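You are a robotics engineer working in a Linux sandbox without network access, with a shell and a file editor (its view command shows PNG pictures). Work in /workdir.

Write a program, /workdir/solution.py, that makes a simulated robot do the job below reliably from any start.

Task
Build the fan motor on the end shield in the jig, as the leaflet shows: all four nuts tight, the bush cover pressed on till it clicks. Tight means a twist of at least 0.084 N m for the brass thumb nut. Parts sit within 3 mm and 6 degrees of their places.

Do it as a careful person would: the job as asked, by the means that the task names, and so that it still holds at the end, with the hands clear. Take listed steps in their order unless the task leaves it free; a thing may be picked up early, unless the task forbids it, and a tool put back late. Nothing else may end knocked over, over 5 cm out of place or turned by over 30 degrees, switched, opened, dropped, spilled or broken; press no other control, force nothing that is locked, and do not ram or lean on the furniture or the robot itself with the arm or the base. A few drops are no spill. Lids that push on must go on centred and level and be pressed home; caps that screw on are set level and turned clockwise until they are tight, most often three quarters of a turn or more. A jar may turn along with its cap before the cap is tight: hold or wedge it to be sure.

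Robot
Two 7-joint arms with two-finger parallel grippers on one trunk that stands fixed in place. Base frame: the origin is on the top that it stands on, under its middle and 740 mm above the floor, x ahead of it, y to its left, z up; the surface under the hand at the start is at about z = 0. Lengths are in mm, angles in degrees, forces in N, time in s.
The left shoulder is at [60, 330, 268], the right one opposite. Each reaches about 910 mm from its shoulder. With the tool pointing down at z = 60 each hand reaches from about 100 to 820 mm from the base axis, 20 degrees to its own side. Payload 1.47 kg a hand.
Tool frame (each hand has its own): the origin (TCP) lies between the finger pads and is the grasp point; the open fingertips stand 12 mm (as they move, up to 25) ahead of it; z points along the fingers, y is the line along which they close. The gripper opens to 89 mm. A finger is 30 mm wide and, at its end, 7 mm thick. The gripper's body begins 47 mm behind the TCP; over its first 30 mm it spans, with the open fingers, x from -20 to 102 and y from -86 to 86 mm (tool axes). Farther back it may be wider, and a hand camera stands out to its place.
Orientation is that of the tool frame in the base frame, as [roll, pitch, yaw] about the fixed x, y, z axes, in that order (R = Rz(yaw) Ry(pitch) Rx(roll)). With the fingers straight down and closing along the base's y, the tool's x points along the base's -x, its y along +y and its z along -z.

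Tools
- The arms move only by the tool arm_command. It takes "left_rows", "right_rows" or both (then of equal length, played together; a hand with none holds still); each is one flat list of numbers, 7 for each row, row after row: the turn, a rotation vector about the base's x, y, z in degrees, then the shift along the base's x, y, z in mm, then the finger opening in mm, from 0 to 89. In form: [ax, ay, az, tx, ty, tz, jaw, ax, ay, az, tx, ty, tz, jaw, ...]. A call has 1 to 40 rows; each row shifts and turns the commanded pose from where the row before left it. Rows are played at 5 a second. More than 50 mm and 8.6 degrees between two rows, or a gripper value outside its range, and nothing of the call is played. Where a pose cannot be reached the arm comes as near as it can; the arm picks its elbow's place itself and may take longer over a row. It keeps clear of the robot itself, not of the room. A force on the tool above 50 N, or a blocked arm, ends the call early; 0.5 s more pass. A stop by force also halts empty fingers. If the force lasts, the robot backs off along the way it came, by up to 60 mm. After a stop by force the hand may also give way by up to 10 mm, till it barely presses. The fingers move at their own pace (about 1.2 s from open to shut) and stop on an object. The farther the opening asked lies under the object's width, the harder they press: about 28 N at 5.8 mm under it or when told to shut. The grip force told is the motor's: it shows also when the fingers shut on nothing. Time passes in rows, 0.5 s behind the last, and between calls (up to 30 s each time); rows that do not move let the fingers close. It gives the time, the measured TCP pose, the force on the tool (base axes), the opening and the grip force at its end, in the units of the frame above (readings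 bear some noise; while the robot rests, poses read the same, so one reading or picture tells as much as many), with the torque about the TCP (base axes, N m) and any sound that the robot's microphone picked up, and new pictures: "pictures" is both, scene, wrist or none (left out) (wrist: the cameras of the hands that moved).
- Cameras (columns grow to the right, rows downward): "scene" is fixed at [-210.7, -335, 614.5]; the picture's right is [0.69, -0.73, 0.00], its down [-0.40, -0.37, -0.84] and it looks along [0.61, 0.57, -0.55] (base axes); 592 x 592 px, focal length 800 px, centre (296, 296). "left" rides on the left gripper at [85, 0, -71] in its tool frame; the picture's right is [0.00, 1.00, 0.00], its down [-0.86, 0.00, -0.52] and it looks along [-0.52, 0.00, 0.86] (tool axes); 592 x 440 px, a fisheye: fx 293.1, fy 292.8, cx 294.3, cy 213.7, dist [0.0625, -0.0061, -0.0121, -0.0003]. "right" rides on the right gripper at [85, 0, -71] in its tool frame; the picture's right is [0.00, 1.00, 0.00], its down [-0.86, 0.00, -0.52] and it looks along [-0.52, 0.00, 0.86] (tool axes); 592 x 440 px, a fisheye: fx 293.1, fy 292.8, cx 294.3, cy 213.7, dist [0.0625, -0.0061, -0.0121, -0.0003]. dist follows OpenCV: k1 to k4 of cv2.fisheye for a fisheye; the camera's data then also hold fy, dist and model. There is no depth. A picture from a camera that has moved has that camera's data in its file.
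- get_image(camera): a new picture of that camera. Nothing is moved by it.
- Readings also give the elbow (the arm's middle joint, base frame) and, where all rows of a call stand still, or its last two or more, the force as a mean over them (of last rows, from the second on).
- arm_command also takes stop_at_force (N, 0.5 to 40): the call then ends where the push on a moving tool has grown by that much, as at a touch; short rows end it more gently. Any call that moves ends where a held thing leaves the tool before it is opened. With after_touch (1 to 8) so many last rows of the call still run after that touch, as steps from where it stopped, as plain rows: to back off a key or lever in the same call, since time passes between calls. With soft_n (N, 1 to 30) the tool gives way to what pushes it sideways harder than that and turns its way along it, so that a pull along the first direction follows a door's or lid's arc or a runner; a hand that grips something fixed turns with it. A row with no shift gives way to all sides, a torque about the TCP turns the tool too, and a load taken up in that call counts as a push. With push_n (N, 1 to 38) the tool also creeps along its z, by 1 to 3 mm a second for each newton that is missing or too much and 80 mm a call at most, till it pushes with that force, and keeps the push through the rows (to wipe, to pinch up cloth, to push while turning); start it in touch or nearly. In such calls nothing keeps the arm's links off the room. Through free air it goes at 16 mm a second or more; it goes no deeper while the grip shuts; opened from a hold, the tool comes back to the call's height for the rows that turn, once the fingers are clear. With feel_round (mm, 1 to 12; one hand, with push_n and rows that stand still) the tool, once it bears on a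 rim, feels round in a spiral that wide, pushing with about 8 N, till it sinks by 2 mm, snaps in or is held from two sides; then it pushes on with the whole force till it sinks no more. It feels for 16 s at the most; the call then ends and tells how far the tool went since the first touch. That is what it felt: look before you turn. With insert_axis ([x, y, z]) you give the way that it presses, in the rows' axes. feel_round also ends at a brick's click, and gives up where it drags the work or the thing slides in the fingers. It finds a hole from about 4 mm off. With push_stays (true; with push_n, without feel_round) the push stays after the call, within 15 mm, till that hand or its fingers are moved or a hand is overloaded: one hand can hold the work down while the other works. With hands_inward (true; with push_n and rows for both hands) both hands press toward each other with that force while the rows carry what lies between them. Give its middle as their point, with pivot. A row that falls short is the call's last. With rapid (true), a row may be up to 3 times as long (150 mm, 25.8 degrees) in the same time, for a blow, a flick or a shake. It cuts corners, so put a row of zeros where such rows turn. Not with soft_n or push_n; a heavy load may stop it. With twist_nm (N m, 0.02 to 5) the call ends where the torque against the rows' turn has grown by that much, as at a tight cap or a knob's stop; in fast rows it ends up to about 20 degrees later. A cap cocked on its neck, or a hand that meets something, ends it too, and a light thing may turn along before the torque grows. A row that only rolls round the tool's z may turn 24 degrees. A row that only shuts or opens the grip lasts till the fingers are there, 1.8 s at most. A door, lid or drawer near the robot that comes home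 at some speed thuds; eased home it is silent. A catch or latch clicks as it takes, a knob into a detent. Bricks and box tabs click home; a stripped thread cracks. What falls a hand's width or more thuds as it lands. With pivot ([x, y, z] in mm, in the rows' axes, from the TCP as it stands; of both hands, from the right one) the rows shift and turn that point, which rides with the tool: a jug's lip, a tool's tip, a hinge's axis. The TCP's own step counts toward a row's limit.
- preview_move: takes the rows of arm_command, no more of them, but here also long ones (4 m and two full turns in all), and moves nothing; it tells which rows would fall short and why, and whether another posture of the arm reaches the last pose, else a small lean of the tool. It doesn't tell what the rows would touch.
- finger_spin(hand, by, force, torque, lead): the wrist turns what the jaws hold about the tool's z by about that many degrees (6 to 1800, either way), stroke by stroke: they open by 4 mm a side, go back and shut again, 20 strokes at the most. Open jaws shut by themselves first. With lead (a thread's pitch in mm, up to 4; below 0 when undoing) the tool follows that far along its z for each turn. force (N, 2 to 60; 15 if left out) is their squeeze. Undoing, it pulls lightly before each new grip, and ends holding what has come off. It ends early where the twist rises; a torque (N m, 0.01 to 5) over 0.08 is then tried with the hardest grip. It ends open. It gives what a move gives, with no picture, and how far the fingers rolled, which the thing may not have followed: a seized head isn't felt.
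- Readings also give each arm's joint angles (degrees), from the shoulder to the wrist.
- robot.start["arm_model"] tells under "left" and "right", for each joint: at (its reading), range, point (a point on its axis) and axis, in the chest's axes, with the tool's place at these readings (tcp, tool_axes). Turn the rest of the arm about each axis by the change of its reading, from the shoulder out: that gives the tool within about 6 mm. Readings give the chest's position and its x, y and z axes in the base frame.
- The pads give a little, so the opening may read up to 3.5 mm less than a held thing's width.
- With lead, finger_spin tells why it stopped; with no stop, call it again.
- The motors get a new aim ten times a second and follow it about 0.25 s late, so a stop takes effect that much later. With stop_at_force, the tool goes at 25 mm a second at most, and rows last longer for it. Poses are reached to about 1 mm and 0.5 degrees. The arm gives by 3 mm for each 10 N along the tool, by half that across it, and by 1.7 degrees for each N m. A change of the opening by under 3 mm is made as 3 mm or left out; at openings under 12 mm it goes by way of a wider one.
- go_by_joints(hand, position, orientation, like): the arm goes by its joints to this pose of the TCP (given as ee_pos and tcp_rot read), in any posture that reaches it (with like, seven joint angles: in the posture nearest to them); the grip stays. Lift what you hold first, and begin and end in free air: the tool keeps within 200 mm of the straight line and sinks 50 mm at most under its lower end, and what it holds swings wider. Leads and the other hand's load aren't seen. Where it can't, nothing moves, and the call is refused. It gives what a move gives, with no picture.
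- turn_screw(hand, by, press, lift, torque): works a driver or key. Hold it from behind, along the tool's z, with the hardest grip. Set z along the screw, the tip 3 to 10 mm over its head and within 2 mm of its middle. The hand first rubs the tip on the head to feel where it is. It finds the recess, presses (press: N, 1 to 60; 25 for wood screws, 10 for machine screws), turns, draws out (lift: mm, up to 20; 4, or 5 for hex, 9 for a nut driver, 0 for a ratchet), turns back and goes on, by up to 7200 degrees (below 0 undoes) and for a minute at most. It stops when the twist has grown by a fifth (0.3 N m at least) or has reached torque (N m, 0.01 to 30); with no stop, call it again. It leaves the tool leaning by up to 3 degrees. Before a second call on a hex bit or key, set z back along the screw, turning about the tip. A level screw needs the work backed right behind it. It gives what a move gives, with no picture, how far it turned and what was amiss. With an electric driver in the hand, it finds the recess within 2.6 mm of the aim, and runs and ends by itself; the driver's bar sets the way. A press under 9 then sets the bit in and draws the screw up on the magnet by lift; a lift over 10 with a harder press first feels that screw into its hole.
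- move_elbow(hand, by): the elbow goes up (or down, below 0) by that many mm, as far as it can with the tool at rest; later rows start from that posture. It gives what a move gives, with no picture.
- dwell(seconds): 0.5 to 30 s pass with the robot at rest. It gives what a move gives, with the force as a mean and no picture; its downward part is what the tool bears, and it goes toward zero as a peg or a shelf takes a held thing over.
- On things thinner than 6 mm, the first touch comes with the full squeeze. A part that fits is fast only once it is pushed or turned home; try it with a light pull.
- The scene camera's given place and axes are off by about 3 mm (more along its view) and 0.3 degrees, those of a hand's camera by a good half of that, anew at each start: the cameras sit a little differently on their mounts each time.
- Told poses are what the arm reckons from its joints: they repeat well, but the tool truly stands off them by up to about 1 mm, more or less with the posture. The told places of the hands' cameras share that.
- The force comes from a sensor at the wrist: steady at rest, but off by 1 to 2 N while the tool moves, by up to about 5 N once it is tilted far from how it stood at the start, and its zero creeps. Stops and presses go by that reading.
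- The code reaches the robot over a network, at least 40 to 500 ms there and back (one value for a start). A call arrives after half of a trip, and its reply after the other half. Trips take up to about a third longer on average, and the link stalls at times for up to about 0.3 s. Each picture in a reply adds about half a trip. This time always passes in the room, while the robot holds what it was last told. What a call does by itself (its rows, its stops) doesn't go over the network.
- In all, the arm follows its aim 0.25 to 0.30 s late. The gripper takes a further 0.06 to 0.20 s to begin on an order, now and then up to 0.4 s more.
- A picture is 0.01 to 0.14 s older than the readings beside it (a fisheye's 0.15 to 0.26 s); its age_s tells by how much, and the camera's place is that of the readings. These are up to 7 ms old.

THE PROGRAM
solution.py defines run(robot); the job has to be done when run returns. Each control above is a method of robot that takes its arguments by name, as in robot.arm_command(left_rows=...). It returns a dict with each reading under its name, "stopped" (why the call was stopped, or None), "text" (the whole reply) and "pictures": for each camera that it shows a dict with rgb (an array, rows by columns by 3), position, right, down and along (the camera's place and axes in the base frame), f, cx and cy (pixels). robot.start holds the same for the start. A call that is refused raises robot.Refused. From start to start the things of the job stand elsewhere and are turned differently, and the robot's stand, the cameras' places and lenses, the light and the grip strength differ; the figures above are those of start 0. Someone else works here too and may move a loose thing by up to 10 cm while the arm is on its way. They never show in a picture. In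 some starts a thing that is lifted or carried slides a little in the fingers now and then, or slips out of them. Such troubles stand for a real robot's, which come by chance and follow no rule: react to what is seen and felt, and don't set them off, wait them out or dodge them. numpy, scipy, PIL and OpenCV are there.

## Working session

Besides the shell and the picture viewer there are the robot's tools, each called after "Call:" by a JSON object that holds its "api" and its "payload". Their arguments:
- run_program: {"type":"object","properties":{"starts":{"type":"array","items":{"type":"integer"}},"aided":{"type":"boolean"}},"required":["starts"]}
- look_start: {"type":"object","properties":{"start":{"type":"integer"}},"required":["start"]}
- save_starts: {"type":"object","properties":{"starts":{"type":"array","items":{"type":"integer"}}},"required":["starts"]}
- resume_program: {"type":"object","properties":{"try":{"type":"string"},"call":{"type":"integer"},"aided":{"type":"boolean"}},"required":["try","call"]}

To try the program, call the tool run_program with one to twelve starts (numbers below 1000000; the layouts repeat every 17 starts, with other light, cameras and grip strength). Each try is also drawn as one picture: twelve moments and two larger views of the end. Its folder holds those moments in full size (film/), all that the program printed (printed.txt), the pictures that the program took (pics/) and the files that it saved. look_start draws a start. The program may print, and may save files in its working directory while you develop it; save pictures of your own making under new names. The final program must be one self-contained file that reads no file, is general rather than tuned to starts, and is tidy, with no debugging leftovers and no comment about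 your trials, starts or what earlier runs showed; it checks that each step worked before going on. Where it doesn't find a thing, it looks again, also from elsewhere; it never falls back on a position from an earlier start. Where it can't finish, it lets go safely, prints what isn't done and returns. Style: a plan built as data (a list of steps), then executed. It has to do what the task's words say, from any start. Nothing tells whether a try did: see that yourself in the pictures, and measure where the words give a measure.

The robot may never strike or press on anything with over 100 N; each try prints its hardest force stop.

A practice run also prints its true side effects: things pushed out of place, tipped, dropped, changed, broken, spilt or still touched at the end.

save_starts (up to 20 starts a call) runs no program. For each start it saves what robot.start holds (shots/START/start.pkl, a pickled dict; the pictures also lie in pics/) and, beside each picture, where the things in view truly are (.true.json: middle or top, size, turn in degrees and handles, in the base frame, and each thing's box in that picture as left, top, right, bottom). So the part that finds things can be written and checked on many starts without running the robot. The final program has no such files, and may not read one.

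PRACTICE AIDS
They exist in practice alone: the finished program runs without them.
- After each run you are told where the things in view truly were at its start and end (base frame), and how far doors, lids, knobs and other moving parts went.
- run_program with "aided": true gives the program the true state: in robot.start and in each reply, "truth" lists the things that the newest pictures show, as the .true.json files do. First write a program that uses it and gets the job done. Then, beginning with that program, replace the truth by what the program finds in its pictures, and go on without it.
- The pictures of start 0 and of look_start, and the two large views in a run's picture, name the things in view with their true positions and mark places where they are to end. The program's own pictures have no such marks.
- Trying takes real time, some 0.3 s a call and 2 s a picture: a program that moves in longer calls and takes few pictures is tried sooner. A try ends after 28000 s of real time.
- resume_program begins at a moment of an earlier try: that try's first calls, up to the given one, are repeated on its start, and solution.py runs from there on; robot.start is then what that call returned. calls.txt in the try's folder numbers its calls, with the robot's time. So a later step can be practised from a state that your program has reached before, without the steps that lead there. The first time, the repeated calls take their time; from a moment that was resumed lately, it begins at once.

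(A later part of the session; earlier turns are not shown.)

```bash
cd /workdir; cat src/e_bench.py
```

```text
# ---------------------------------------------------------------- the bench, and ways to move about on it

WRIST = (Round(60, -60, 200),)
OPENING = 12                # how much wider than a thing the fingers come down on it


@dataclass(frozen=True, eq=False)
class Move:
    """An arm takes a thing at one pose and lets it go at another."""
    arm: Arm
    hold: Hold
    grasp: np.ndarray
    release: np.ndarray


def above(grasp, hold):
    """The grasp, drawn back until the fingers are well clear of the thing."""
    return grasp @ frame((0, 0, hold.load.bounds[0][2] - 55))


class Bench:
    """Keeps track of what stands where."""

    def __init__(self, arms, jig, leaflet, parts):
        self.arms = arms
        places = ((ROBOT, np.eye(4)), (RACK + WALLS + BEYOND_BENCH, jig), (LEAFLET, leaflet))
        self.room = [Body((solid,), pose) for shape, pose in places for solid in shape]
        self.motor = Body(JIG + REAR_SHIELD, jig)
        self.rings = [Thing(part.shape, jig @ frame(place), part) for part, place in RINGS_ON_POSTS]
        self.loose = list(self.rings)
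        self.unfitted = list(parts)

    def of_kind(self, part):
        return [thing for thing in self.loose if thing.part is part]

    def missing(self):
        parts = list(self.unfitted)
        for thing in self.loose:
            if thing.part in parts:
                parts.remove(thing.part)
        return parts

    def notice(self, views):
        """Forgets the things that these pictures show to be gone, and adds the missing ones that they show."""
        searches = [Search(view, [*self.room, self.motor, *self.rings]) for view in views]
        self.loose = [thing for thing in self.loose if not any(search.misses(thing) for search in searches)]
        self.loose += identify(searches, self.missing(), self.loose)

    def inspect(self, view, thing):
        """Where exactly a thing is, by a picture from close by; None if it is not there."""
        self.loose.remove(thing)
        if not thing.on_post:
            self.notice([view])
        near = [new for new in self.of_kind(thing.part) if norm(new.middle - thing.middle) < 20]
        seen, score = examine(view, near[0] if near else thing, thing)
        if score < 0.3:
            return None
        if seen.lying:
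            seen = max(seen.twins(), key=lambda twin: twin.pose[:3, 2] @ thing.pose[:3, 2])
        seen = replace(seen, ends_known=thing.ends_known and seen.pose[:3, 2] @ thing.pose[:3, 2] > 0.8)
        self.loose = [other for other in self.loose if other not in near[:1]] + [seen]
        return seen

    def build(self, step):
        shape = self.motor.shape + tuple(solid.shifted(*step.seat) for solid in step.part.shape)
        self.motor = Body(shape, self.motor.pose)
        self.unfitted.remove(step.part)

    def is_clear(self, movers, margin, but=None):
        bodies = [body for body in (self.motor, *self.loose, *self.room) if body is not but]
        return all(mover.clears(body, margin) for mover in movers for body in bodies)

    def admits(self, pose, opening, margin, but=None):
        """Whether a hand may be at that pose."""
        movers = [Body(hand_shape(round(opening)), pose)]
        wrist = apply(pose, WRIST_POINT)
        if wrist[2] < 200:
            movers.append(Body(WRIST, frame(wrist)))
        return movers[0].bounds[0][2] > 1 and self.is_clear(movers, margin, but)

    def routes(self, arm, goal):
        """Clear ways to a pose as lists of stances: up, across and down, the lowest first. They keep further
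        off things away from their ends."""
        start, end = arm.stance(arm.pose), arm.stance(goal)

        def passable(pose):
            margin = min(12, 1.5 + 0.2 * min(apart(pose, other) + 2 * turn_between(pose, other)
                                             for other in (arm.pose, goal)))
            loads = [arm.hold.load.moved(pose)] if arm.hold else []
            return (arm.stretches_to(pose) and self.admits(pose, arm.width, margin) and self.is_clear(loads, margin)
                    and all(load.bounds[0][2] > margin for load in loads))

        def climb(stance, height, detour, low):
            azimuth, radius, z, twist, lean = stance
            bend = (azimuth, detour, z, twist, lean) if low else (azimuth, radius, max(z, height), twist, lean)
            top = (azimuth, detour or radius, max(z, height), twist, min(lean, 0) if detour is None else 0)
            return [stance, np.array(bend), np.array(top)]

        def routes_by(*manner):
            for height in range(max(60, int(min(start[2], end[2]))), 370, 25):
                stances = climb(start, height, *manner) + climb(end, height, *manner)[::-1]
                if all(arm.stretches_to(pose, 14) for pose in arm.swing(*stances[2:4])) and all(
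                        passable(pose) for pose in glide(arm.swing(*stances), 15) if stride(pose, arm.pose) > 20):
                    yield stances

        for detour, low in ((None, False), (0, False), (250, False), (400, False), (400, True), (300, True)):
            yield from islice(routes_by(detour, low), 0, 5, 4)

    def grasps(self, arm, thing, hold, margin):
        """The clear poses in which an arm gets this hold of a thing, the least twisted first."""
        poses = [twin.pose @ inv(hold.load.pose) for twin in thing.twins()]
        for grasp in sorted(poses, key=lambda pose: abs(arm.stance(pose)[3])):
            way = glide([grasp, above(grasp, hold), raised(above(grasp, hold), 75)], 20)
            if arm.reaches(above(grasp, hold), margin) and all(
                    arm.reaches(pose, margin) and self.admits(pose, hold.width + OPENING, margin, thing) for pose in way):
                yield grasp

    def lookout(self, release, hold):
        """The pose over the motor from which the camera sees both the held thing and its seat."""
        rise = self.motor.bounds[1][2] + 20 - hold.load.moved(release).bounds[0][2]
        return raised(release, rise) @ frame((-hold.width / 2 - 10, 0, 0))

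    def seatings(self, arm, hold, step, margin):
        """The clear poses in which an arm has the held part in its seat."""
        jig = self.motor.pose
        poses = [hold.bringing(apply(jig, step.seat), bearing(jig[:3, 0]) + facing, 0)
                 for facing in range(0, 360, 90)]
        for release in sorted(poses, key=lambda pose: abs(arm.stance(pose)[3])):
            if abs(wrap(bearing((inv(jig) @ release @ hold.load.pose)[:3, 0]), step.part.symmetry or 1)) > 10:
                continue
            way = (release, raised(release, 50), self.lookout(release, hold))
            hand = Body(hand_shape(round(hold.width + step.slack)), raised(release, step.drop + 2))
            if hand.clears(self.motor, 0.5) and all(
                    arm.reaches(pose, margin) and self.admits(pose, hold.width + OPENING, margin, self.motor)
                    for pose in way):
                yield release

    def is_handy(self, thing, step):
        """Whether an arm can take a thing a stage further from there."""
        return any(next(self.grasps(arm, thing, hold, 10), None) is not None
                   and (not thing.upright or next(self.seatings(arm, hold, step, 3), None) is not None)
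                   for arm in self.arms for hold in holds(thing, True))

    def settings(self, arm, hold, thing, step):
        """The clear poses in which an arm sets the held thing down at a handy spot, tipped up if the hold allows."""
        tips = hold.useful and not thing.upright
        lean = hold.lean if not tips else hold.upright_lean if thing.part is ROTOR else 68
        twists = (60, -60, 90, -90) if tips else (0, 45, -45, 90, -90, 120, -120)
        spots = product(range(-90, 91, 8), range(400 if tips else 280, 530, 40))
        for azimuth, radius in sorted(spots, key=lambda spot: apart(arm.pose_at(*spot, 0), thing.pose)):
            spot = arm.pose_at(azimuth, radius, 0)[:3, 3]
            patch = Body((Round(hold.width / 2, 0, 150),), frame(spot))
            if not (self.is_clear([patch], 30, thing) and all(patch.clears(body, 60) for body in self.room)):
                continue
            for twist in twists:
                release = hold.bringing(spot, azimuth + twist, lean)
                placed = hold.load.moved(release).settled()
                if (all(arm.reaches(pose, 10) and self.admits(pose, hold.width + OPENING, 10, thing)
                        for pose in (release, raised(release, 30)))
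                        and self.is_clear([placed], 20, thing) and self.is_handy(placed, step)):
                    yield release

    def moves(self, arms, things, step):
        """The ways to get one of these things a stage nearer to its seat, the best first."""
        manners = (*product((True, False), (10, 3)), (True, 2), (False, 2))
        for (useful, margin), thing in product(manners, sorted(things, key=lambda thing: not thing.upright)):
            ends = (thing.pose, self.motor.pose)
            handiest = sorted(arms, key=lambda arm: sum(abs(arm.stance(pose)[1] - 400) for pose in ends))
            for hold, arm in product(holds(thing, useful), handiest):
                for grasp in islice(self.grasps(arm, thing, hold, margin), 2):
                    releases = (self.seatings(arm, hold, step, margin) if useful and thing.upright
                                else self.settings(arm, hold, thing, step))
                    for release in islice(releases, 4):
                        yield thing, Move(arm, hold, grasp, release)
                        if not arm.reaches(grasp, margin):
                            break
```

```bash
cd /workdir; cat src/f_job.py
```

```text
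# ---------------------------------------------------------------- the job

GIVE = 0.25                 # how far the arm gives along the tool, in mm for each newton


class Job:
    def __init__(self, robot):
        self.arms = self.left, self.right = Arm(robot, "left"), Arm(robot, "right")
        self.troubles = (Trouble, robot.Refused)
        self.bench = None
        self.last_seen = frame((300, 0, 0))

    # ------------------------------------------------------------ looking round

    def survey(self, parts):
        """Finds the jig, the leaflet and the parts."""
        shots = {arm: [] for arm in self.arms}
        self.bench = Bench(self.arms, *self.find_furniture(shots), parts)
        for arm in self.arms:
            homes = [arm.pose_at(azimuth * arm.side, 260, 340) for azimuth in range(60, -46, -15)]
            arm.home = next((pose for pose in homes if self.bench.admits(pose, 88, 40)), arm.pose)
            self.park(arm)
        for arm in self.arms:
            outlooks = product((330, 260), range(35, -16, -10))
            shots[arm] += self.shoot(arm, [(azimuth * arm.side, radius, 300, 0, 15) for radius, azimuth in outlooks], 40)
            azimuth, distance = arm.stance(self.bench.motor.pose)[:2]
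            radii = sorted(range(280, 581, 20), key=lambda radius: abs(radius - distance))
            of_jig = [shot for twist in (-90, 0, 90)
                      for shot in self.shoot(arm, [(azimuth, radius, 175, twist) for radius in radii], 15)]
            arm.calibrate(of_jig, self.bench.motor)
            shots[arm] += of_jig
        views = [View(*shot, arm.mount) for arm in self.arms for shot in shots[arm]]
        nearest = min(views, key=lambda view: norm(view.tool[:3, 3] - self.bench.motor.middle))
        self.bench.motor = nearest.fit(self.bench.motor, (3, 3, 0, 0, 0, 1), [nearest.hand])[0]
        self.bench.notice(views)

    def find_furniture(self, shots):
        """The poses of the jig and the leaflet, as seen from high above."""
        for arm in (self.right, self.left):
            arm.rise(max(5, 345 - arm.pose[2, 3]), 40)
            arm.go_by_joints(arm.pose_at(-15 * arm.side, 270, 340))
        for azimuths in ((60, 15), (75, 40, 0)):
            for arm, azimuth in product(self.arms, azimuths):
                arm.go_by_joints(arm.pose_at(-azimuth * arm.side, 330, 300, 0, 15))
                shots[arm].append(arm.shoot())
            views = [View(*shot, arm.mount) for arm in self.arms for shot in shots[arm]]
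            jig = find_jig(views)
            leaflet = None if jig is None else find_leaflet(views, jig)
            if leaflet is not None:
                return jig, leaflet
        raise Trouble("the jig and the leaflet are not in sight")

    def shoot(self, arm, stances, margin):
        """A shot from the first of these stances that leaves the open hand that much room, as a list."""
        for pose in (arm.pose_at(*stance) for stance in stances):
            if arm.reaches(pose, 3) and self.bench.admits(pose, 88, margin) and self.can_go(arm, pose):
                with suppress(*self.troubles):
                    self.travel(arm, pose, 88)
                    return [arm.shoot()]
        return []

    def find(self, part):
        """The loose things of that kind. Where none is known, looks round the bench and at the rack's posts."""
        bench = self.bench
        outlooks = [(arm, (azimuth, 330, 280, twist, 10)) for twist in (0, 70, -70)
                    for arm in self.arms for azimuth in range(-90 + twist // 5, 91, 36)]
        outlooks.sort(key=lambda outlook: apart(outlook[0].pose_at(*outlook[1]), self.last_seen))
        for arm, stance in outlooks:
            if bench.of_kind(part):
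                break
            for shot in self.shoot(arm, [stance], 30):
                bench.notice([View(*shot, arm.mount)])
        if not bench.of_kind(part):
            bench.loose += [ring for ring in bench.rings if ring.part is part]
        if not bench.of_kind(part):
            raise Trouble(f"the {part.name} is not to be seen")
        return bench.of_kind(part)

    # ------------------------------------------------------------ getting about

    def go(self, arm, goal):
        if arm.elbow_aside > 50:
            arm.raise_elbow()
        with suppress(arm.robot.Refused):
            for route in self.bench.routes(arm, goal):
                if arm.previews(arm.swing(*route)):
                    return arm.sweep(route)
        arm.barred.append(goal)
        raise Trouble(f"the {arm.name} arm has no clear way")

    def park(self, arm):
        if stride(arm.pose, arm.home) > 10:
            self.go(arm, arm.home)

    def make_way(self, arm):
        for other in self.arms:
            if other is not arm:
                self.park(other)

    def can_go(self, arm, *goals):
        """Asks the robot whether an arm gets through these poses; if not, the last one is barred."""
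        self.make_way(arm)
        if arm.previews(arm.swing(*map(arm.stance, (arm.pose, *goals)))):
            return True
        arm.barred.append(goals[-1])
        return False

    def travel(self, arm, goal, opening=None):
        self.make_way(arm)
        if opening and abs(opening - arm.jaw) > 1:
            arm.grip(opening)
        self.go(arm, goal)

    # ------------------------------------------------------------ taking and setting down

    def choose(self, arms, things, step):
        for thing, move in islice(self.bench.moves(arms, things, step), 100):
            clear = above(move.grasp, move.hold)
            ways = ((raised(clear, 75), clear, move.grasp), (raised(move.release, 75), move.release))
            if all(self.can_go(move.arm, *way) for way in ways):
                return thing, move
        raise Trouble(f"the {step.part.name} is out of reach")

    def approach(self, step):
        """Goes over a part of the kind needed, until a picture from there shows exactly where it is."""
        thing = None
        for _ in range(6):
            seen_before = thing is not None
            if not seen_before:
                thing, move = self.choose(self.arms, self.find(step.part), step)
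            self.last_seen = thing.pose
            self.travel(move.arm, above(move.grasp, move.hold), move.hold.width + OPENING)
            thing = self.bench.inspect(move.arm.look(), thing)
            if thing is not None:
                thing, move = self.choose([move.arm], [thing], step)
                if seen_before or stride(move.arm.pose, above(move.grasp, move.hold)) < 60:
                    return thing, move
        raise Trouble(f"the {step.part.name} is not clearly seen")

    def fetch(self, step):
        """Gets a part upright into a hand that reaches its seat, shifting it or standing it up first if need be."""
        for _ in range(8):
            thing, move = self.approach(step)
            if not self.take(thing, move):
                continue
            if move.hold.useful and thing.upright:
                return move
            self.set_down(move.arm, move.release)
        raise Trouble(f"the {step.part.name} does not come to stand")

    def take(self, thing, move):
        """Picks a thing up. A nut that turns out to be the other way round is left for another grasp."""
        arm, hold = move.arm, move.hold
        clear = above(move.grasp, hold)
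        self.travel(arm, clear, hold.width + OPENING)
        try:
            if not arm.follow([move.grasp], 4, touch=5):
                raise Trouble(f"the fingers met something at the {thing.part.name}")
            arm.settle(move.grasp)
            if thing.part is NUT and hold.useful and not thing.ends_known:
                nut = replace(hold.load.moved(move.grasp), ends_known=True)
                if hollowness(arm.look(), nut) > 0.3:
                    self.bench.loose[self.bench.loose.index(thing)] = nut.flipped()
                    return False
            if thing.bounds[1][2] < 4:
                arm.follow([raised(move.grasp, -4)], 0.7, touch=2)
                arm.rise(0.8)
            arm.close(hold.width - 2.2 if thing.part is FELT else 0)
            if not -4.5 < arm.width - hold.width < 2.5 or arm.squeeze < 0.3:
                arm.grip(hold.width + OPENING)
                raise Trouble(f"the fingers did not close on the {thing.part.name}")
            self.bench.loose.remove(thing)
            along, _, deep = (inv(arm.pose) @ move.grasp)[:3, 3]
            arm.hold = replace(hold, load=hold.load.moved(frame((along, 0, deep))))
            return True
        finally:
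            arm.follow([clear], 8)

    def check_load(self, arm):
        """Looks whether the held thing has slid in the fingers, and returns the picture."""
        view = arm.look()
        seen, _ = view.fit(arm.load, (0.3, 0.3, 3, 0, 0, 0), [view.hand], arm.pose)
        slide = (seen.middle - arm.load.middle) @ arm.pose[:3, 2]
        if abs(slide) > 1.2:
            arm.hold = replace(arm.hold, load=arm.hold.load.moved(frame((0, 0, slide))))
        return view

    def set_down(self, arm, release):
        self.travel(arm, raised(release, 30))
        if arm.follow([raised(release, 8)], 5, touch=4):
            arm.follow([raised(release, -3)], 0.7, touch=2)
        self.bench.loose.append(arm.let_go(OPENING).settled())
        self.last_seen = release
        arm.rise(45, 8)

    # ------------------------------------------------------------ fitting

    def fit(self, step):
        move = self.fetch(step)
        self.insert(move.arm, move.release, step)
        step.finish(self, move.arm, step)
        self.bench.build(step)
        self.withdraw(move.arm)

    def withdraw(self, arm):
        """Rises until the fingers and what they hold are over the motor's top."""
        lowest = min(arm.pose[2, 3] - 25, arm.load.bounds[0][2] if arm.hold else np.inf)
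        if lowest < self.bench.motor.bounds[1][2] + 15:
            arm.rise(self.bench.motor.bounds[1][2] + 20 - lowest, 8)

    def height(self, arm, step):
        """How far the held part's foot is over its seat."""
        return arm.load.pose[2, 3] - apply(self.bench.motor.pose, step.seat)[2]

    def insert(self, arm, release, step):
        """Lowers the held part into its seat. One that goes over the shaft first meets the shaft where that leans."""
        bench = self.bench
        self.travel(arm, bench.lookout(release, arm.hold))
        view = self.check_load(arm)
        blockers = [view.hand, arm.load]
        bench.motor, share = view.fit(bench.motor, (1.2, 1.2, 0, 0, 0, 0.5), blockers)
        if share < 0.3:
            raise Trouble("the motor is not clearly seen")
        jig = bench.motor.pose
        facing = bearing(release[:3, 1]) + 90
        facing -= wrap(facing - bearing(jig[:3, 0]), 90)
        seated = arm.hold.bringing(apply(jig, step.seat), facing, arm.hold.upright_lean)
        entry = raised(seated, step.mouth - step.seat[2])
        bottom = raised(seated, step.drop or -3)
        way = [bottom]
        if step.on_shaft:
            tip, _ = view.fit(Body(SHAFT_TIP, jig), (2, 2, 0, 0, 0, 0), blockers)
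            aside = frame((tip.pose - jig)[:3, 3])
            way, entry = [aside @ raised(entry, -4), raised(entry, -11), bottom], aside @ entry
        arm.follow([raised(entry, arm.pose[2, 3] - entry[2, 3])])
        if not arm.follow([raised(entry, 4)], 5, touch=4):
            raise Trouble(f"the {step.part.name} met something over its seat")
        arm.settle(raised(entry, 4))
        for reach in (2.5, 3.5, 4, None):
            if arm.follow(way, 1.5, touch=4) or self.height(arm, step) < step.rest + 1.2 or not reach:
                break
            arm.rest(3, push_n=step.force, feel_round=reach)
            if self.height(arm, step) < step.rest + 1.2:
                break
            way = [pose for pose in way[:-1] if pose[2, 3] < arm.pose[2, 3] - 3][-1:]
            way = [*way, bottom] if way else [raised(arm.pose, bottom[2, 3] - arm.pose[2, 3])]
        if self.height(arm, step) > max(step.rest, step.drop) + 2.5:
            raise Trouble(f"the {step.part.name} does not go down into its seat")

    def release(self, arm, step):
        arm.let_go(step.slack)

    def touch_top(self, arm, step, opening):
        """Lets the part go and sets the fingertips on its top. Returns the hand's height for when it is home."""
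        arm.rise(GIVE * max(arm.borne, 0), 2)
        arm.let_go(step.slack)
        home = apply(self.bench.motor.pose, step.seat)[2] + step.part.height + reach_of_tips(opening)
        arm.rise(home + 9 - arm.pose[2, 3], 8)
        arm.grip(opening)
        arm.follow([raised(arm.pose, -11)], 1, touch=4)
        return home

    def pat_down(self, arm, step):
        home = self.touch_top(arm, step, 19)
        if arm.pose[2, 3] > home + 2.5:
            arm.rest(6, push_n=10)
        if arm.pose[2, 3] > home + 2.5:
            raise Impasse(f"the {step.part.name} does not lie flat")

    def press_home(self, arm, step):
        home = self.touch_top(arm, step, 12)
        for force in (25, 38, 38):
            arm.rest(6, push_n=force)
            if arm.pose[2, 3] < home + 1.5:
                return
        raise Impasse(f"the {step.part.name} does not go home")

    def snap_on(self, arm, step):
        self.touch_top(arm, step, 16)
        for force in (15, 25, 32, 38, 38):
            if "snap" in str(arm.rest(6, push_n=force).get("heard")):
                return
        raise Impasse(f"the {step.part.name} does not click")

    def screw_tight(self, arm, step):
        arm.hold = None
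        for _ in range(5):
            reply = arm.read(arm.robot.finger_spin(hand=arm.name, by=1800, lead=0.7, torque=0.12))
            arm.jaw = arm.width
            if "torque asked for" in (reply["stopped"] or ""):
                return
            if arm.width < 12:
                raise Trouble(f"the {step.part.name} is not on its stud")
        raise Impasse(f"the {step.part.name} does not get tight")

    # ------------------------------------------------------------ when something goes wrong

    def recover(self, step):
        """Gets the hands clear, and sets down what they still hold."""
        for arm in self.arms:
            if stride(arm.pose, arm.home) > 10 and apart(arm.pose, self.bench.motor.pose) < 70:
                self.withdraw(arm)
            if arm.hold:
                arm.hold = replace(arm.hold, useful=False, lean=arm.stance(arm.pose)[4])
                for release in islice(self.bench.settings(arm, arm.hold, arm.load, step), 30):
                    if self.can_go(arm, raised(release, 60), release):
                        self.set_down(arm, release)
                        break

    def carry_out(self, step):
        """Fits a part, with fresh tries where something goes wrong."""
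        for arm in self.arms:
            arm.barred = []
        for tries_left in reversed(range(8)):
            try:
                self.recover(step)
                return self.fit(step)
            except self.troubles as trouble:
                if not tries_left:
                    raise
                print(f"Trying again: {trouble}.")

    def leave(self, step):
        """Sets down what is still held, and parks the arms as far as they can be."""
        for action, subject in ((self.recover, step), *((self.park, arm) for arm in self.arms)):
            with suppress(*self.troubles):
                action(subject)


@dataclass(frozen=True)
class Step:
    part: Part
    seat: tuple             # where its foot ends, in the jig's axes
    mouth: float            # the height of its foot when it first meets the motor
    finish: object          # what is done once it is lowered
    on_shaft: bool = False
    rest: float = 0         # how far over its seat it comes to rest by itself
    drop: float = 0         # how far over its seat it is let go, where the fingers have no room
    force: float = 8        # with which it is pushed in
    slack: float = 6        # how far the fingers open


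SHAFT_TIP = (Round(3.8, 113, 125.5),)

PLAN = [
    Step(CAPACITOR, (46, 0, 24), 34.5, Job.release),
    Step(BUSH, (0, 0, 25), 29, Job.press_home, force=20),
    Step(FELT, (0, 0, 29), 38, Job.pat_down),
    Step(STATOR, (0, 0, 32), 87, Job.release),
    Step(ROTOR, (0, 0, 26.5), 73, Job.release, slack=10),
    Step(SPACER, (0, 0, 65), 126.5, Job.release, on_shaft=True, drop=6),
    Step(WASHER, (0, 0, 77), 126.5, Job.release, on_shaft=True),
    Step(FRONT_SHIELD, (0, 0, 64), 109.5, Job.release, on_shaft=True),
    *(Step(NUT, (*STUDS[stud], 84), 95, Job.screw_tight, rest=4.5) for stud in (0, 2, 1, 3)),
    Step(BUSH, (0, 0, 85), 126.5, Job.press_home, on_shaft=True, force=20),
    Step(FELT, (0, 0, 89), 98, Job.pat_down),
    Step(COVER, (0, 0, 84), 110, Job.snap_on, on_shaft=True, rest=4),
    Step(COLLAR, (0, 0, 101), 126.5, Job.release, on_shaft=True),
]


def run(robot):
    job, steps = Job(robot), list(PLAN)
    try:
        job.survey([step.part for step in steps])
        while steps:
            job.carry_out(steps[0])
            del steps[0]
    except (Impasse, *job.troubles) as trouble:
        print(f"Stopped: {trouble}. Not fitted: {', '.join(step.part.name for step in steps)}.")
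    if all(arm.home is not None for arm in job.arms):
        job.leave((steps or PLAN)[0])
```

```bash
cd /workdir; cat src/a_geometry.py src/b_models.py; cat dev/build.sh dev/wrap.py dev/lg.sh dev/show.sh
```

```text
"""Builds the fan motor on the end shield in the jig, step by step as the leaflet shows.

Lengths are in mm, angles in degrees, forces in N. A pose is a 4 x 4 matrix. The hand cameras
find the jig and the parts by matching their models; touch tells whether a part has gone home.
"""
from contextlib import suppress
from dataclasses import dataclass, replace
from functools import cached_property, lru_cache
from itertools import islice, pairwise, product
from operator import itemgetter

import cv2
import numpy as np
from numpy.linalg import inv, norm
from scipy.spatial.transform import Rotation, Slerp


class Trouble(Exception):
    """Something did not go as planned; the step may be tried again."""


class Impasse(Exception):
    """A part is in the motor but not home; the job cannot go on."""


# ---------------------------------------------------------------- poses and solids

def frame(shift=(0, 0, 0), turn=(0, 0, 0)):
    pose = np.eye(4)
    pose[:3, :3] = Rotation.from_rotvec(turn, degrees=True).as_matrix()
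    pose[:3, 3] = shift
    return pose


def raised(pose, height):
    return frame((0, 0, height)) @ pose


def hand_pose(point, facing, lean=0):
    """Fingers down, with the camera on the side of that bearing. A lean raises the camera."""
    return frame(point, (0, 0, facing)) @ frame(turn=(180, 0, 0)) @ frame(turn=(0, lean, 0))


def apply(pose, points):
    return np.asarray(points, float) @ pose[:3, :3].T + pose[:3, 3]


def unit(vector):
    return vector / np.maximum(norm(vector, axis=-1, keepdims=True), 1e-9)


def wrap(angle, period=360):
    return (angle + period / 2) % period - period / 2


def bearing(vector):
    return np.degrees(np.arctan2(vector[1], vector[0]))


def heading(angle):
    return np.array([np.cos(np.radians(angle)), np.sin(np.radians(angle)), 0])


def corner(one, other, opposite):
    """The angle between two sides of a triangle."""
    return np.degrees(np.arccos(np.clip((one ** 2 + other ** 2 - opposite ** 2) / (2 * one * other), -1, 1)))


def apart(one, other):
    """The level distance between two poses."""
    return norm(one[:2, 3] - other[:2, 3])


def turn_between(one, other):
    return np.degrees(Rotation.from_matrix(one[:3, :3].T @ other[:3, :3]).magnitude())


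def stride(one, other):
    """About how far the outermost part of a hand goes from one pose to the other."""
    return norm(one[:3, 3] - other[:3, 3]) + 2 * turn_between(one, other)


def glide(poses, step):
    """The same way, in even steps of that length and 8 degrees at the most."""
    turns = Rotation.from_matrix([pose[:3, :3] for pose in poses])
    points = np.array([pose[:3, 3] for pose in poses])
    times = np.cumsum([0] + [max(norm(a[:3, 3] - b[:3, 3]) / step, turn_between(a, b) / 8, 1e-6)
                             for a, b in pairwise(poses)])
    ticks = np.linspace(0, times[-1], int(np.ceil(times[-1])) + 1)
    points = np.transpose([np.interp(ticks, times, axis) for axis in points.T])
    return list(map(frame, points, Slerp(times, turns)(ticks).as_rotvec(degrees=True)))


def line(start, end):
    return np.linspace(start, end, int(np.clip(norm(np.subtract(end, start)) / 1.5, 2, 30)) + 1)


@dataclass(frozen=True)
class Round:
    """A cylinder along z, maybe with a bore. One without height is only a ring to look for."""
    radius: float
    low: float
    high: float
    x: float = 0
    y: float = 0
    bore: float = 0

    def shifted(self, x, y, z):
        return replace(self, x=self.x + x, y=self.y + y, low=self.low + z, high=self.high + z)

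    def at(self, angle, radius, height):
        return np.stack(np.broadcast_arrays(self.x + radius * np.cos(angle),
                                            self.y + radius * np.sin(angle), height), -1)

    def edges(self, eye):
        rings = {(radius, height) for radius in (self.radius, self.bore) if radius
                 for height in (self.low, self.high)}
        edges = [self.at(np.linspace(0, 2 * np.pi, int(np.clip(4 * radius, 10, 60))), radius, height)
                 for radius, height in sorted(rings)]
        if self.high > self.low:
            way = eye[:2] - (self.x, self.y)
            spread = np.arccos(self.radius / max(norm(way), self.radius))
            for angle in np.arctan2(way[1], way[0]) + np.array([spread, -spread]):
                edges.append(line(self.at(angle, self.radius, self.low), self.at(angle, self.radius, self.high)))
        return edges

    def crossing(self, start, way, grow):
        """For which t the lines start + t * way enter and leave."""
        offset = start[..., :2] - (self.x, self.y)
        square = (way[..., :2] ** 2).sum(-1)
        middle = -(offset * way[..., :2]).sum(-1) / square
        half = np.sqrt(np.maximum(middle ** 2 - ((offset ** 2).sum(-1) - (self.radius + grow) ** 2) / square, 0))
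        low, high = ((level - start[..., 2]) / way[..., 2] for level in (self.low - grow, self.high + grow))
        half = half * (self.high > self.low)
        return np.maximum(middle - half, np.minimum(low, high)), np.minimum(middle + half, np.maximum(low, high))

    def distance(self, points):
        side = np.hypot(points[..., 0] - self.x, points[..., 1] - self.y) - self.radius
        end = np.maximum(self.low - points[..., 2], points[..., 2] - self.high)
        return np.hypot(np.maximum(side, 0), np.maximum(end, 0)) + np.minimum(np.maximum(side, end), 0)


@dataclass(frozen=True)
class Block:
    """A box, given by its range along each axis."""
    x: tuple
    y: tuple
    z: tuple

    def shifted(self, *by):
        return Block(*((low + shift, high + shift) for (low, high), shift in zip((self.x, self.y, self.z), by)))

    def edges(self, eye):
        corners = list(product(self.x, self.y, self.z))
        return [line(a, b) for a, b in product(corners, corners) if a < b and np.not_equal(a, b).sum() == 1]

    def crossing(self, start, way, grow):
        low, high = np.transpose([self.x, self.y, self.z])
        near, far = (low - grow - start) / way, (high + grow - start) / way
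        return np.minimum(near, far).max(-1), np.maximum(near, far).min(-1)

    def distance(self, points):
        low, high = np.transpose([self.x, self.y, self.z])
        beyond = np.maximum(low - points, points - high)
        return norm(np.maximum(beyond, 0), axis=-1) + np.minimum(beyond.max(-1), 0)


@lru_cache(maxsize=None)
def wireframe(shape):
    return np.vstack([edge[::2] for solid in shape for edge in solid.edges(np.array([1e4, 0, 0]))])


@dataclass(frozen=True, eq=False)
class Body:
    """A tuple of solids at a pose."""
    shape: tuple
    pose: np.ndarray

    def moved(self, by):
        return replace(self, pose=by @ self.pose)

    @cached_property
    def points(self):
        return apply(self.pose, wireframe(self.shape))

    @cached_property
    def bounds(self):
        return self.points.min(0), self.points.max(0)

    @property
    def middle(self):
        points = wireframe(self.shape)
        return apply(self.pose, (points.min(0) + points.max(0)) / 2)

    def outline(self, eye):
        """Points on the edges that face the eye, and the way that the edges run there."""
        edges = [apply(self.pose, edge) for solid in self.shape for edge in solid.edges(apply(inv(self.pose), eye))]
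        points = np.vstack([edge[1:-1] for edge in edges])
        tangents = unit(np.vstack([edge[2:] - edge[:-2] for edge in edges]))
        shown = ~self.hides(points, eye)
        return points[shown], tangents[shown]

    def distance(self, points):
        local = apply(inv(self.pose), points)
        return np.min([solid.distance(local) for solid in self.shape], axis=0)

    def clears(self, other, margin):
        for one, two in ((self, other), (other, self)):
            low, high = two.bounds[0] - margin, two.bounds[1] + margin
            if (one.bounds[0] > high).any() or (one.bounds[1] < low).any():
                return True
            near = one.points[((one.points > low) & (one.points < high)).all(1)]
            if len(near) and two.distance(near).min() < margin:
                return False
        return True

    def hides(self, points, eye, grow=-0.15):
        back = inv(self.pose)
        start = apply(back, points)
        way = apply(back, eye) - start
        way[abs(way) < 1e-6] = 1e-6
        hidden = np.zeros(start.shape[:-1], bool)
        for solid in self.shape:
            enter, leave = solid.crossing(start, way, grow)
            hidden |= (enter < leave) & (leave > 0) & (enter < 1)
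        return hidden


# ---------------------------------------------------------------- the hand, the bench and the parts

CAMERA = frame((85, 0, -70.5), (0, -31.15, 0)) @ frame(turn=(0, 0, 90))
WRIST_POINT = (0, 0, -247)
SHOULDER = (0, 0, 268)      # from an arm's base
UPPER_ARM, FOREARM, CRANK = 297.7, 351.2, 76
STUDS = ((-23, -23), (-23, 23), (23, 23), (23, -23))


def reach_of_tips(width):
    """How far the fingertips stand ahead of the TCP."""
    return np.sqrt(55 ** 2 - (width / 2 - 9) ** 2) - 30.04


@lru_cache(maxsize=None)
def hand_shape(width):
    half, tip = width / 2, reach_of_tips(width)
    knuckle = max(60, half + 42)
    finger = [((-15, 15), (half, half + 7), (tip - 40, tip)),
              ((-9, 9), (half, half + 13), (tip - 55, tip - 9)),
              ((-11, 11), (half, half + 26), (tip - 62, tip - 34)),
              ((-11, 11), (half, knuckle), (-80, tip - 50))]
    return (*(Block(x, side, z) for x, y, z in finger for side in (y, (-y[1], -y[0]))),
            Block((-21, 21), (-52, 52), (-80, -47)), Block((-38, 38), (-52, 52), (-165, -80)),
            Block((-55, -30), (-18, 18), (-123, -80)), Block((38, 112), (-17, 17), (-125, -78)),
            Round(50, -290, -165))


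ROBOT = (*(solid for y in (-330, 330) for solid in (Round(64, 0, 16, 60, y), Round(50, 0, 200, 60, y),
                                                    Round(62, 200, 340, 60, y),
                                                    Block((-30, 20), (y - 22, y + 22), (20, 75)))),
         Round(48, 0, 85), Block((-110, 73), (-27, 27), (85, 110)),
         *(Round(32, 110 + 50 * rung, 160 + 50 * rung, -10 - 15 * rung) for rung in range(10)))
JIG = (Block((-54.4, 74.4), (-69.4, 69.4), (0, 20)), Block((-41.6, 41.6), (-41.6, 41.6), (20, 28)),
       *(Round(3.5, 20, 20.5, x, y) for x in (-45, 65) for y in (-60, 60)))
REAR_SHIELD = (Block((35.3, 56.7), (-21.3, 21.3), (24, 34.5)), Round(11.4, 24, 29, bore=8.7),
               *(Round(5, 24, 40.7, x, y) for x, y in STUDS), *(Round(2, 40.7, 95, x, y) for x, y in STUDS))
RACK = (Block((104, 136), (130, 306), (0, 8)), Round(5, 8, 25, 120, 165),
        Round(9, 8, 28, 120, 220), Round(9, 8, 28, 120, 275), Block((-2, 42), (238, 282), (0, 14)))
WALLS = (Block((435, 600), (-900, 900), (0, 900)), Block((-500, 600), (615, 800), (0, 900)),
         Block((-500, 600), (-1000, -860), (0, 900)), Block((150, 435), (-900, -650), (0, 130)))
BEYOND_BENCH = (Block((-900, -365), (-1200, 1200), (-5, 1)),)
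LEAFLET = tuple(Block((10 * rung - 4, 196), (-211, 211), (20 * rung, 20 * rung + 20)) for rung in range(14))


@dataclass(frozen=True, eq=False)
class Part:
    name: str
    shape: tuple            # standing the right way up, with the middle of its foot at the origin
    tone: tuple             # against that of the bench mat
    grip: float             # the height of the fingertips over its foot
    symmetry: int = 0       # the least turn about z that leaves it the same; 0 if it is round
    reversible: bool = False

    @property
    def height(self):
        return max(wireframe(self.shape)[:, 2])

    @lru_cache(maxsize=None)
    def resting(self):
        """For each side that it may rest on, the ways in which it may be turned."""
        sides = [((0, 0, 0), range(0, self.symmetry or 1, 15))]
        if self.height > 10:
            sides.append(((0, 90, 0), range(0, 360, 10 if self.height > 50 else 20)))
        if self.symmetry == 180:
            sides.append(((90, 0, 0), range(0, 180, 15)))
        return [[Thing(self.shape, frame(turn=(0, 0, yaw)) @ frame(turn=tip), self).settled() for yaw in yaws]
                for tip, yaws in sides]


@dataclass(frozen=True, eq=False)
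class Thing(Body):
    part: Part
    ends_known: bool = False

    @property
    def upright(self):
        return self.pose[2, 2] > 0.7

    @property
    def lying(self):
        return abs(self.pose[2, 2]) <= 0.7

    @property
    def on_post(self):
        return self.upright and self.pose[2, 3] > 10

    def flipped(self):
        """The thing with its ends swapped."""
        middle = apply(self.pose, wireframe(self.shape[:1]).mean(0) * (0, 0, 1))
        return self.moved(frame(middle, (0, 0, 180) if self.lying else 180 * self.pose[:3, 0]) @ frame(-middle))

    def twins(self):
        """The thing in each pose that looks the same."""
        if not self.lying:
            return [replace(self, pose=self.pose @ frame(turn=(0, 0, yaw)))
                    for yaw in range(0, 360, self.part.symmetry or 15)]
        either_way = self.part.reversible or self.part is NUT and not self.ends_known
        return [self, self.flipped()] if either_way else [self]

    def settled(self):
        """The thing as it comes to rest on the bench."""
        axis = self.pose[:3, 2]
        normal = np.cross(axis, unit(axis * ((1, 1, 0) if self.lying else (0, 0, 1))))
        turn = unit(normal) * np.degrees(np.arcsin(norm(normal)))
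        thing = self.moved(frame(self.middle, turn) @ frame(-self.middle))
        return thing.moved(frame((0, 0, -thing.bounds[0][2])))


CAPACITOR = Part("capacitor", (Block((-7.5, 7.5), (-17.8, 17.8), (0, 26.5)),
                               *(Block((-0.4, 0.4), (y - 2.4, y + 2.4), (26.5, 31)) for y in (-10, 10))),
                 (-0.55, 0.18, 0.09), 15, 180)
BUSH = Part("bush", (Round(7.7, 0, 12.8, bore=4.8),), (-0.3, 0.42, -0.26), 6.5, reversible=True)
FELT = Part("felt ring", (Round(13.4, 0, 5.9, bore=8.8),), (0.4, 0.27, -0.05), -0.5, reversible=True)
STATOR = Part("stator", (Block((-29, 29), (-29, 29), (8.2, 32.2)), Round(24.5, 0, 40.7, bore=19.6),
                         *(Round(2.65, 32.2, 32.2, x, y) for x, y in STUDS)), (-0.45, 0.43, -0.04), 14, 90)
ROTOR = Part("rotor", (Round(15.2, 13.7, 37.6), Round(3.8, 0, 98.5)), (0, 0.17, 0.13), 80)
SPACER = Part("spacer", (Round(7.3, 0, 11.9, bore=4.6),), (-0.3, -0.08, 0.38), 3, reversible=True)
WASHER = Part("washer", (Round(10.5, 0, 3, bore=4.7),), (-0.1, 0.6, -0.05), -1, reversible=True)
FRONT_SHIELD = Part("front shield", (Block((-29, 29), (-29, 29), (17, 20.3)), Round(11.2, 20.3, 25, bore=9.2),
                                     *(Round(5, 0, 17, x, y) for x, y in STUDS),
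                                     *(Round(2.4, 20.3, 20.3, x, y) for x, y in STUDS)), (0.38, 0.19, 0.13), 13, 90)
NUT = Part("nut", (Round(6.3, 0, 17),), (-0.1, 0.3, -0.42), 7)
COVER = Part("cover", (Round(17, 0, 16.4, bore=5.1),), (-0.5, 0.18, 0.12), 8)
COLLAR = Part("collar", (Round(9, 0, 15.9, bore=4.5),), (0.48, 0.2, 0.09), 4, reversible=True)
RINGS_ON_POSTS = ((WASHER, (120, 165, 20)), (FELT, (120, 220, 20)), (FELT, (120, 275, 20)))
#!/bin/bash
# build.sh [final | flags...]
cd /workdir; python3 - "$@" <<'PY'
import sys,glob
s='\n\n\n'.join(open(f).read().strip('\n') for f in sorted(glob.glob('src/*.py')))+'\n'
if sys.argv[1:]!=['final']:
    s+='\nAIDED_CHECK=NUT_TRUTH=False\n'+open('dev/wrap.py').read()
    for a in sys.argv[1:]: s+=(open(a).read() if a.endswith('.py') else a)+'\n'
compile(s,'solution.py','exec'); open('solution.py','w').write(s); print(len(s.split('\n')),'lines')
PY


# ======== development wrapper ========
import pickle as _pk, hashlib as _hl, time as _tm, traceback as _tb
np.set_printoptions(precision=1, suppress=True, linewidth=250)
_LOG = open('log.txt', 'w'); _META = open('meta.pkl', 'wb'); _T0 = _tm.time()
_N = {'bronze bush':BUSH,'wound stator':STATOR,'cage rotor':ROTOR,'blue spacer':SPACER,'front end shield':FRONT_SHIELD,'white shaft collar':COLLAR,'box capacitor':CAPACITOR,'brass thumb nut':NUT,'black bush cover':COVER,'felt oil ring':FELT,'red fibre washer':WASHER}
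class _S: n = 0; truth = None; job = None; clock = 0; tag = ''; step = -1
def log(*a): print(*a, file=_LOG, flush=True)
def _save(**k): _pk.dump(k, _META); _META.flush()
def _d(t): return f'{t.part.name}@{t.middle} ax{t.pose[:3,2].round(2).tolist()} yaw{bearing(t.pose[:3,0]):.0f}'
def _true(t):
    c = [x for x in _S.truth or [] if _N.get(x['name']) is t.part]
    return min(c, key=lambda x: norm(x['centre'] - t.middle)) if c else None
def _ts(t):
    x = _true(t); return '' if not x else f"TRUE {x['centre']} yaw {x['yaw']} tilt {x['tilt']} z {x['foot_top_z']}"
def _aside(o, h):
    b = np.array([60, 330 if h == 'left' else -330, 0]); w = o[h+'_ee_pos'] + Rotation.from_euler('xyz', o[h+'_tcp_rot'], degrees=True).apply((0, 0, -247))
    return np.cross(unit((w - b) * (1, 1, 0)), o[h+'_elbow'] - b)[2]
class _Proxy:
    def __init__(s, r): s.r = r; s.start = r.start; s.Refused = r.Refused
    def __getattr__(s, name):
        def call(**kw):
            try: o = getattr(s.r, name)(**kw)
            except s.Refused as e: log('  REFUSED', name, e); raise
            finally: _S.n += 1
            h = kw.get('hand') or ('left' if 'left_rows' in kw else 'right'); rows = kw.get(h + '_rows', [])
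            ex = [l[:230] for l in o['text'].split('\n') if not l.startswith(('left_', 'right_', 'chest', 'clock', 'left joints', 'right joints', 'truth', 'head pan', 'hardest press', 'stops so far'))]
            ex = ['TOUCH' if 'as was asked' in l else l for l in ex]
            if name == 'preview_move':
                if 'every row' not in o['text']: log('  .', _S.n, 'preview', h[0], ex)
                return o
            if o.get('pictures'): _S.truth = o.get('truth')
            _S.clock = o['clock']; opt = {k: v for k, v in kw.items() if 'rows' not in k and k not in ('hand', 'like', 'orientation', 'position')}
            log('  .', _S.n, f"{o['clock']:.0f}s", h[0], name if name != 'arm_command' else f'{len(rows)//7}r j{rows[-1]:.0f}', *(f'{k[:7]}={v}' for k, v in opt.items()), np.array(o[h+'_ee_pos']), 'F', np.array(o[h+'_contact_force']), 'w', o[h+'_width'], o[h+'_finger_force'], 'e%.0f/%.0f' % (o[h+'_joint angles'][2], _aside(o, h)), *ex, *(['OFF', np.round(kw['like']), np.round(o[h+'_joint angles'])] if 'like' in kw and max(abs(np.subtract(kw['like'], o[h+'_joint angles']))) > 8 else []))
            return o
        return call
def _trace(cls, name, before=None, after=None):
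    f = getattr(cls, name)
    def g(*a, **k):
        old = _S.tag
        if cls is Job and name != 'check_load': _S.tag = name
        try:
            if before: before(*a, **k)
            r = f(*a, **k)
            if after: after(r, *a, **k)
            return r
        finally: _S.tag = old
    setattr(cls, name, g)
def _state(job):
    b = job.bench
    return b and dict(jig=b.motor.pose, leaflet=b.room[-1].pose, room_jig=b.room[len(ROBOT)].pose, loose=[(t.part.name, t.pose, t.ends_known) for t in b.loose], step=len(PLAN) - len(b.unfitted), mounts=[a.mount for a in job.arms], homes=[a.home for a in job.arms], jaws=[a.jaw for a in job.arms])
def _shot(r, arm):
    _save(kind='shot', n=_S.n, tag=_S.tag, md5=_hl.md5(r[0]['rgb'].tobytes()).hexdigest(), cam={k: v for k, v in r[0].items() if k != 'rgb'}, tool=r[1], w=r[2], mount=arm.mount, hand=arm.name, truth=_S.truth, state=_state(_S.job), load=arm.hold and (arm.hold.load.part.name, arm.hold.load.pose, arm.hold.width))
_trace(Arm, 'shoot', after=_shot)
def _init(r, job, robot): _S.job = job
_trace(Job, '__init__', after=_init)
def _fit(job, step):
    st = _state(job); log(f"STEP {st['step']} {step.part.name} call {_S.n} t {_S.clock:.0f} real {_tm.time()-_T0:.0f}"); _save(kind='step', n=_S.n, state=st)
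_trace(Job, 'fit', before=_fit)
_trace(Job, 'survey', after=lambda r, job, *a: log('SURVEY jig', job.bench.motor.pose[:3, 3], round(bearing(job.bench.motor.pose[:3, 0]), 1), 'missing', [p.name for p in job.bench.missing()]))
_trace(Job, 'find'); _trace(Job, 'fetch'); _trace(Job, 'set_down')
_trace(Job, 'take', before=lambda job, t, m: log(' TAKE', m.arm.name[0], 'use' if m.hold.useful else 'SHIFT', _d(t), m.arm.stance(m.grasp).round(), '>', m.arm.stance(m.release).round()))
_trace(Bench, 'inspect', after=lambda r, b, v, t: log(' INSPECT', _d(t), '->', r and _d(r), 'score %.2f' % _S.score, _ts(r or t)))
def _cl(job, arm): _S.before = arm.hold.load
_trace(Job, 'check_load', before=_cl, after=lambda r, job, arm, *a: arm.hold and log(' LOAD shift', arm.hold.load.middle - _S.before.middle, 'lean %.1f' % arm.hold.upright_lean, _d(arm.load), _ts(arm.load)))
_trace(Job, 'insert', after=lambda r, job, arm, rel, step: log(' INSERTED height %.1f' % job.height(arm, step), 'off', apply(inv(job.bench.motor.pose), arm.load.pose[:3, 3]) - step.seat))
def _vf(r, view, body, *a, **k):
    if _S.tag in ('insert', 'set_down') or _S.tag == 'survey' and a[0][2] == 2: log('   fit', getattr(getattr(body, 'part', None), 'name', len(body.shape)), 'share %.2f' % r[1], r[0].middle - body.middle, 'turn %.1f' % turn_between(r[0].pose, body.pose))
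_ex = examine
def examine(*a):
    r = _ex(*a); _S.score = r[1]; return r
_trace(Arm, 'calibrate', after=lambda r, arm, *a: log('CAL', arm.name, arm.mount[:3, 3] - CAMERA[:3, 3]))
_trace(View, 'fit', after=_vf)
def _after(r, job, step):
    if AIDED_CHECK and _S.truth is not None:
        arm = max(job.arms, key=lambda a: stride(a.pose, a.home)); _S.tag = 'after'; arm.look()
        log(' AFTER', step.part.name, apply(job.bench.motor.pose, step.seat), _ts(Thing(step.part.shape, job.bench.motor.pose @ frame(step.seat), step.part)))
_trace(Job, 'fit', after=_after)
def _err(name):
    f = getattr(Job, name)
    def g(*a):
        try: return f(*a)
        except BaseException as e: log(' TROUBLE', name, e); raise
    setattr(Job, name, g)
_err('fit'); _err('recover'); _err('survey')
_soe = hollowness
def hollowness(view, nut):
    r = _soe(view, nut); x = _true(nut)
    t = None if not x else x['tilt'] > 90 if nut.upright else bool(heading(x['yaw']) @ nut.pose[:3, 2] > 0)
    log(' OPEN_END %.2f' % r, 'true', t); _save(kind='nut', n=_S.n, pose=nut.pose, said=r, true=t)
    return r
_run = run
def run(robot):
    try: _run(_Proxy(robot))
    except BaseException:
        log(_tb.format_exc()); print(_tb.format_exc()[-300:])
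    log(f'END t {_S.clock:.0f} real {_tm.time()-_T0:.0f}')
#!/bin/bash
# lg.sh run start from to [brief]
f=$(ls -d /workdir/runs/$1_start$2)/log.txt
awk -v a=$3 -v b=$4 '/^STEP/{s=$2} s>=a&&s<=b' $f | grep -v "preview" | { [ -n "$5" ] && grep -E -v "^  \. " || grep -E -v "^  \. .*e-?[0-9]+/-?[0-9]+$|^   fit .* \[ *-?0\. +-?0\. +-?0\.\] turn 0.0" ; } | sed 's/the [a-z]* tool went since the first touch//; s/stopped in row [0-9]* ([a-z]* hand)//; s/; the commanded pose is now the measured one//; s/it sank and bears again, or is held from two sides/SANK/; s/ax\[-\?0.0, -\?0.0, 1.0\]/up/g; s/<run_path>.Trouble: //' | cut -c1-${W:-185}
show () 
{ 
    grep -v preview runs/016_start$1/log.txt | grep -v "^   fit" | awk -v a=$2 -v b=$3 '/^  \. /{n=$2} n>=a&&n<=b' | sed -E 's/ F \[[^]]*\] w [0-9.]+ [0-9.-]+//; s/stopped in row [0-9]* \([a-z]* hand\)//; s/TRUE.*//' | cut -c1-${W:-150}
}
```

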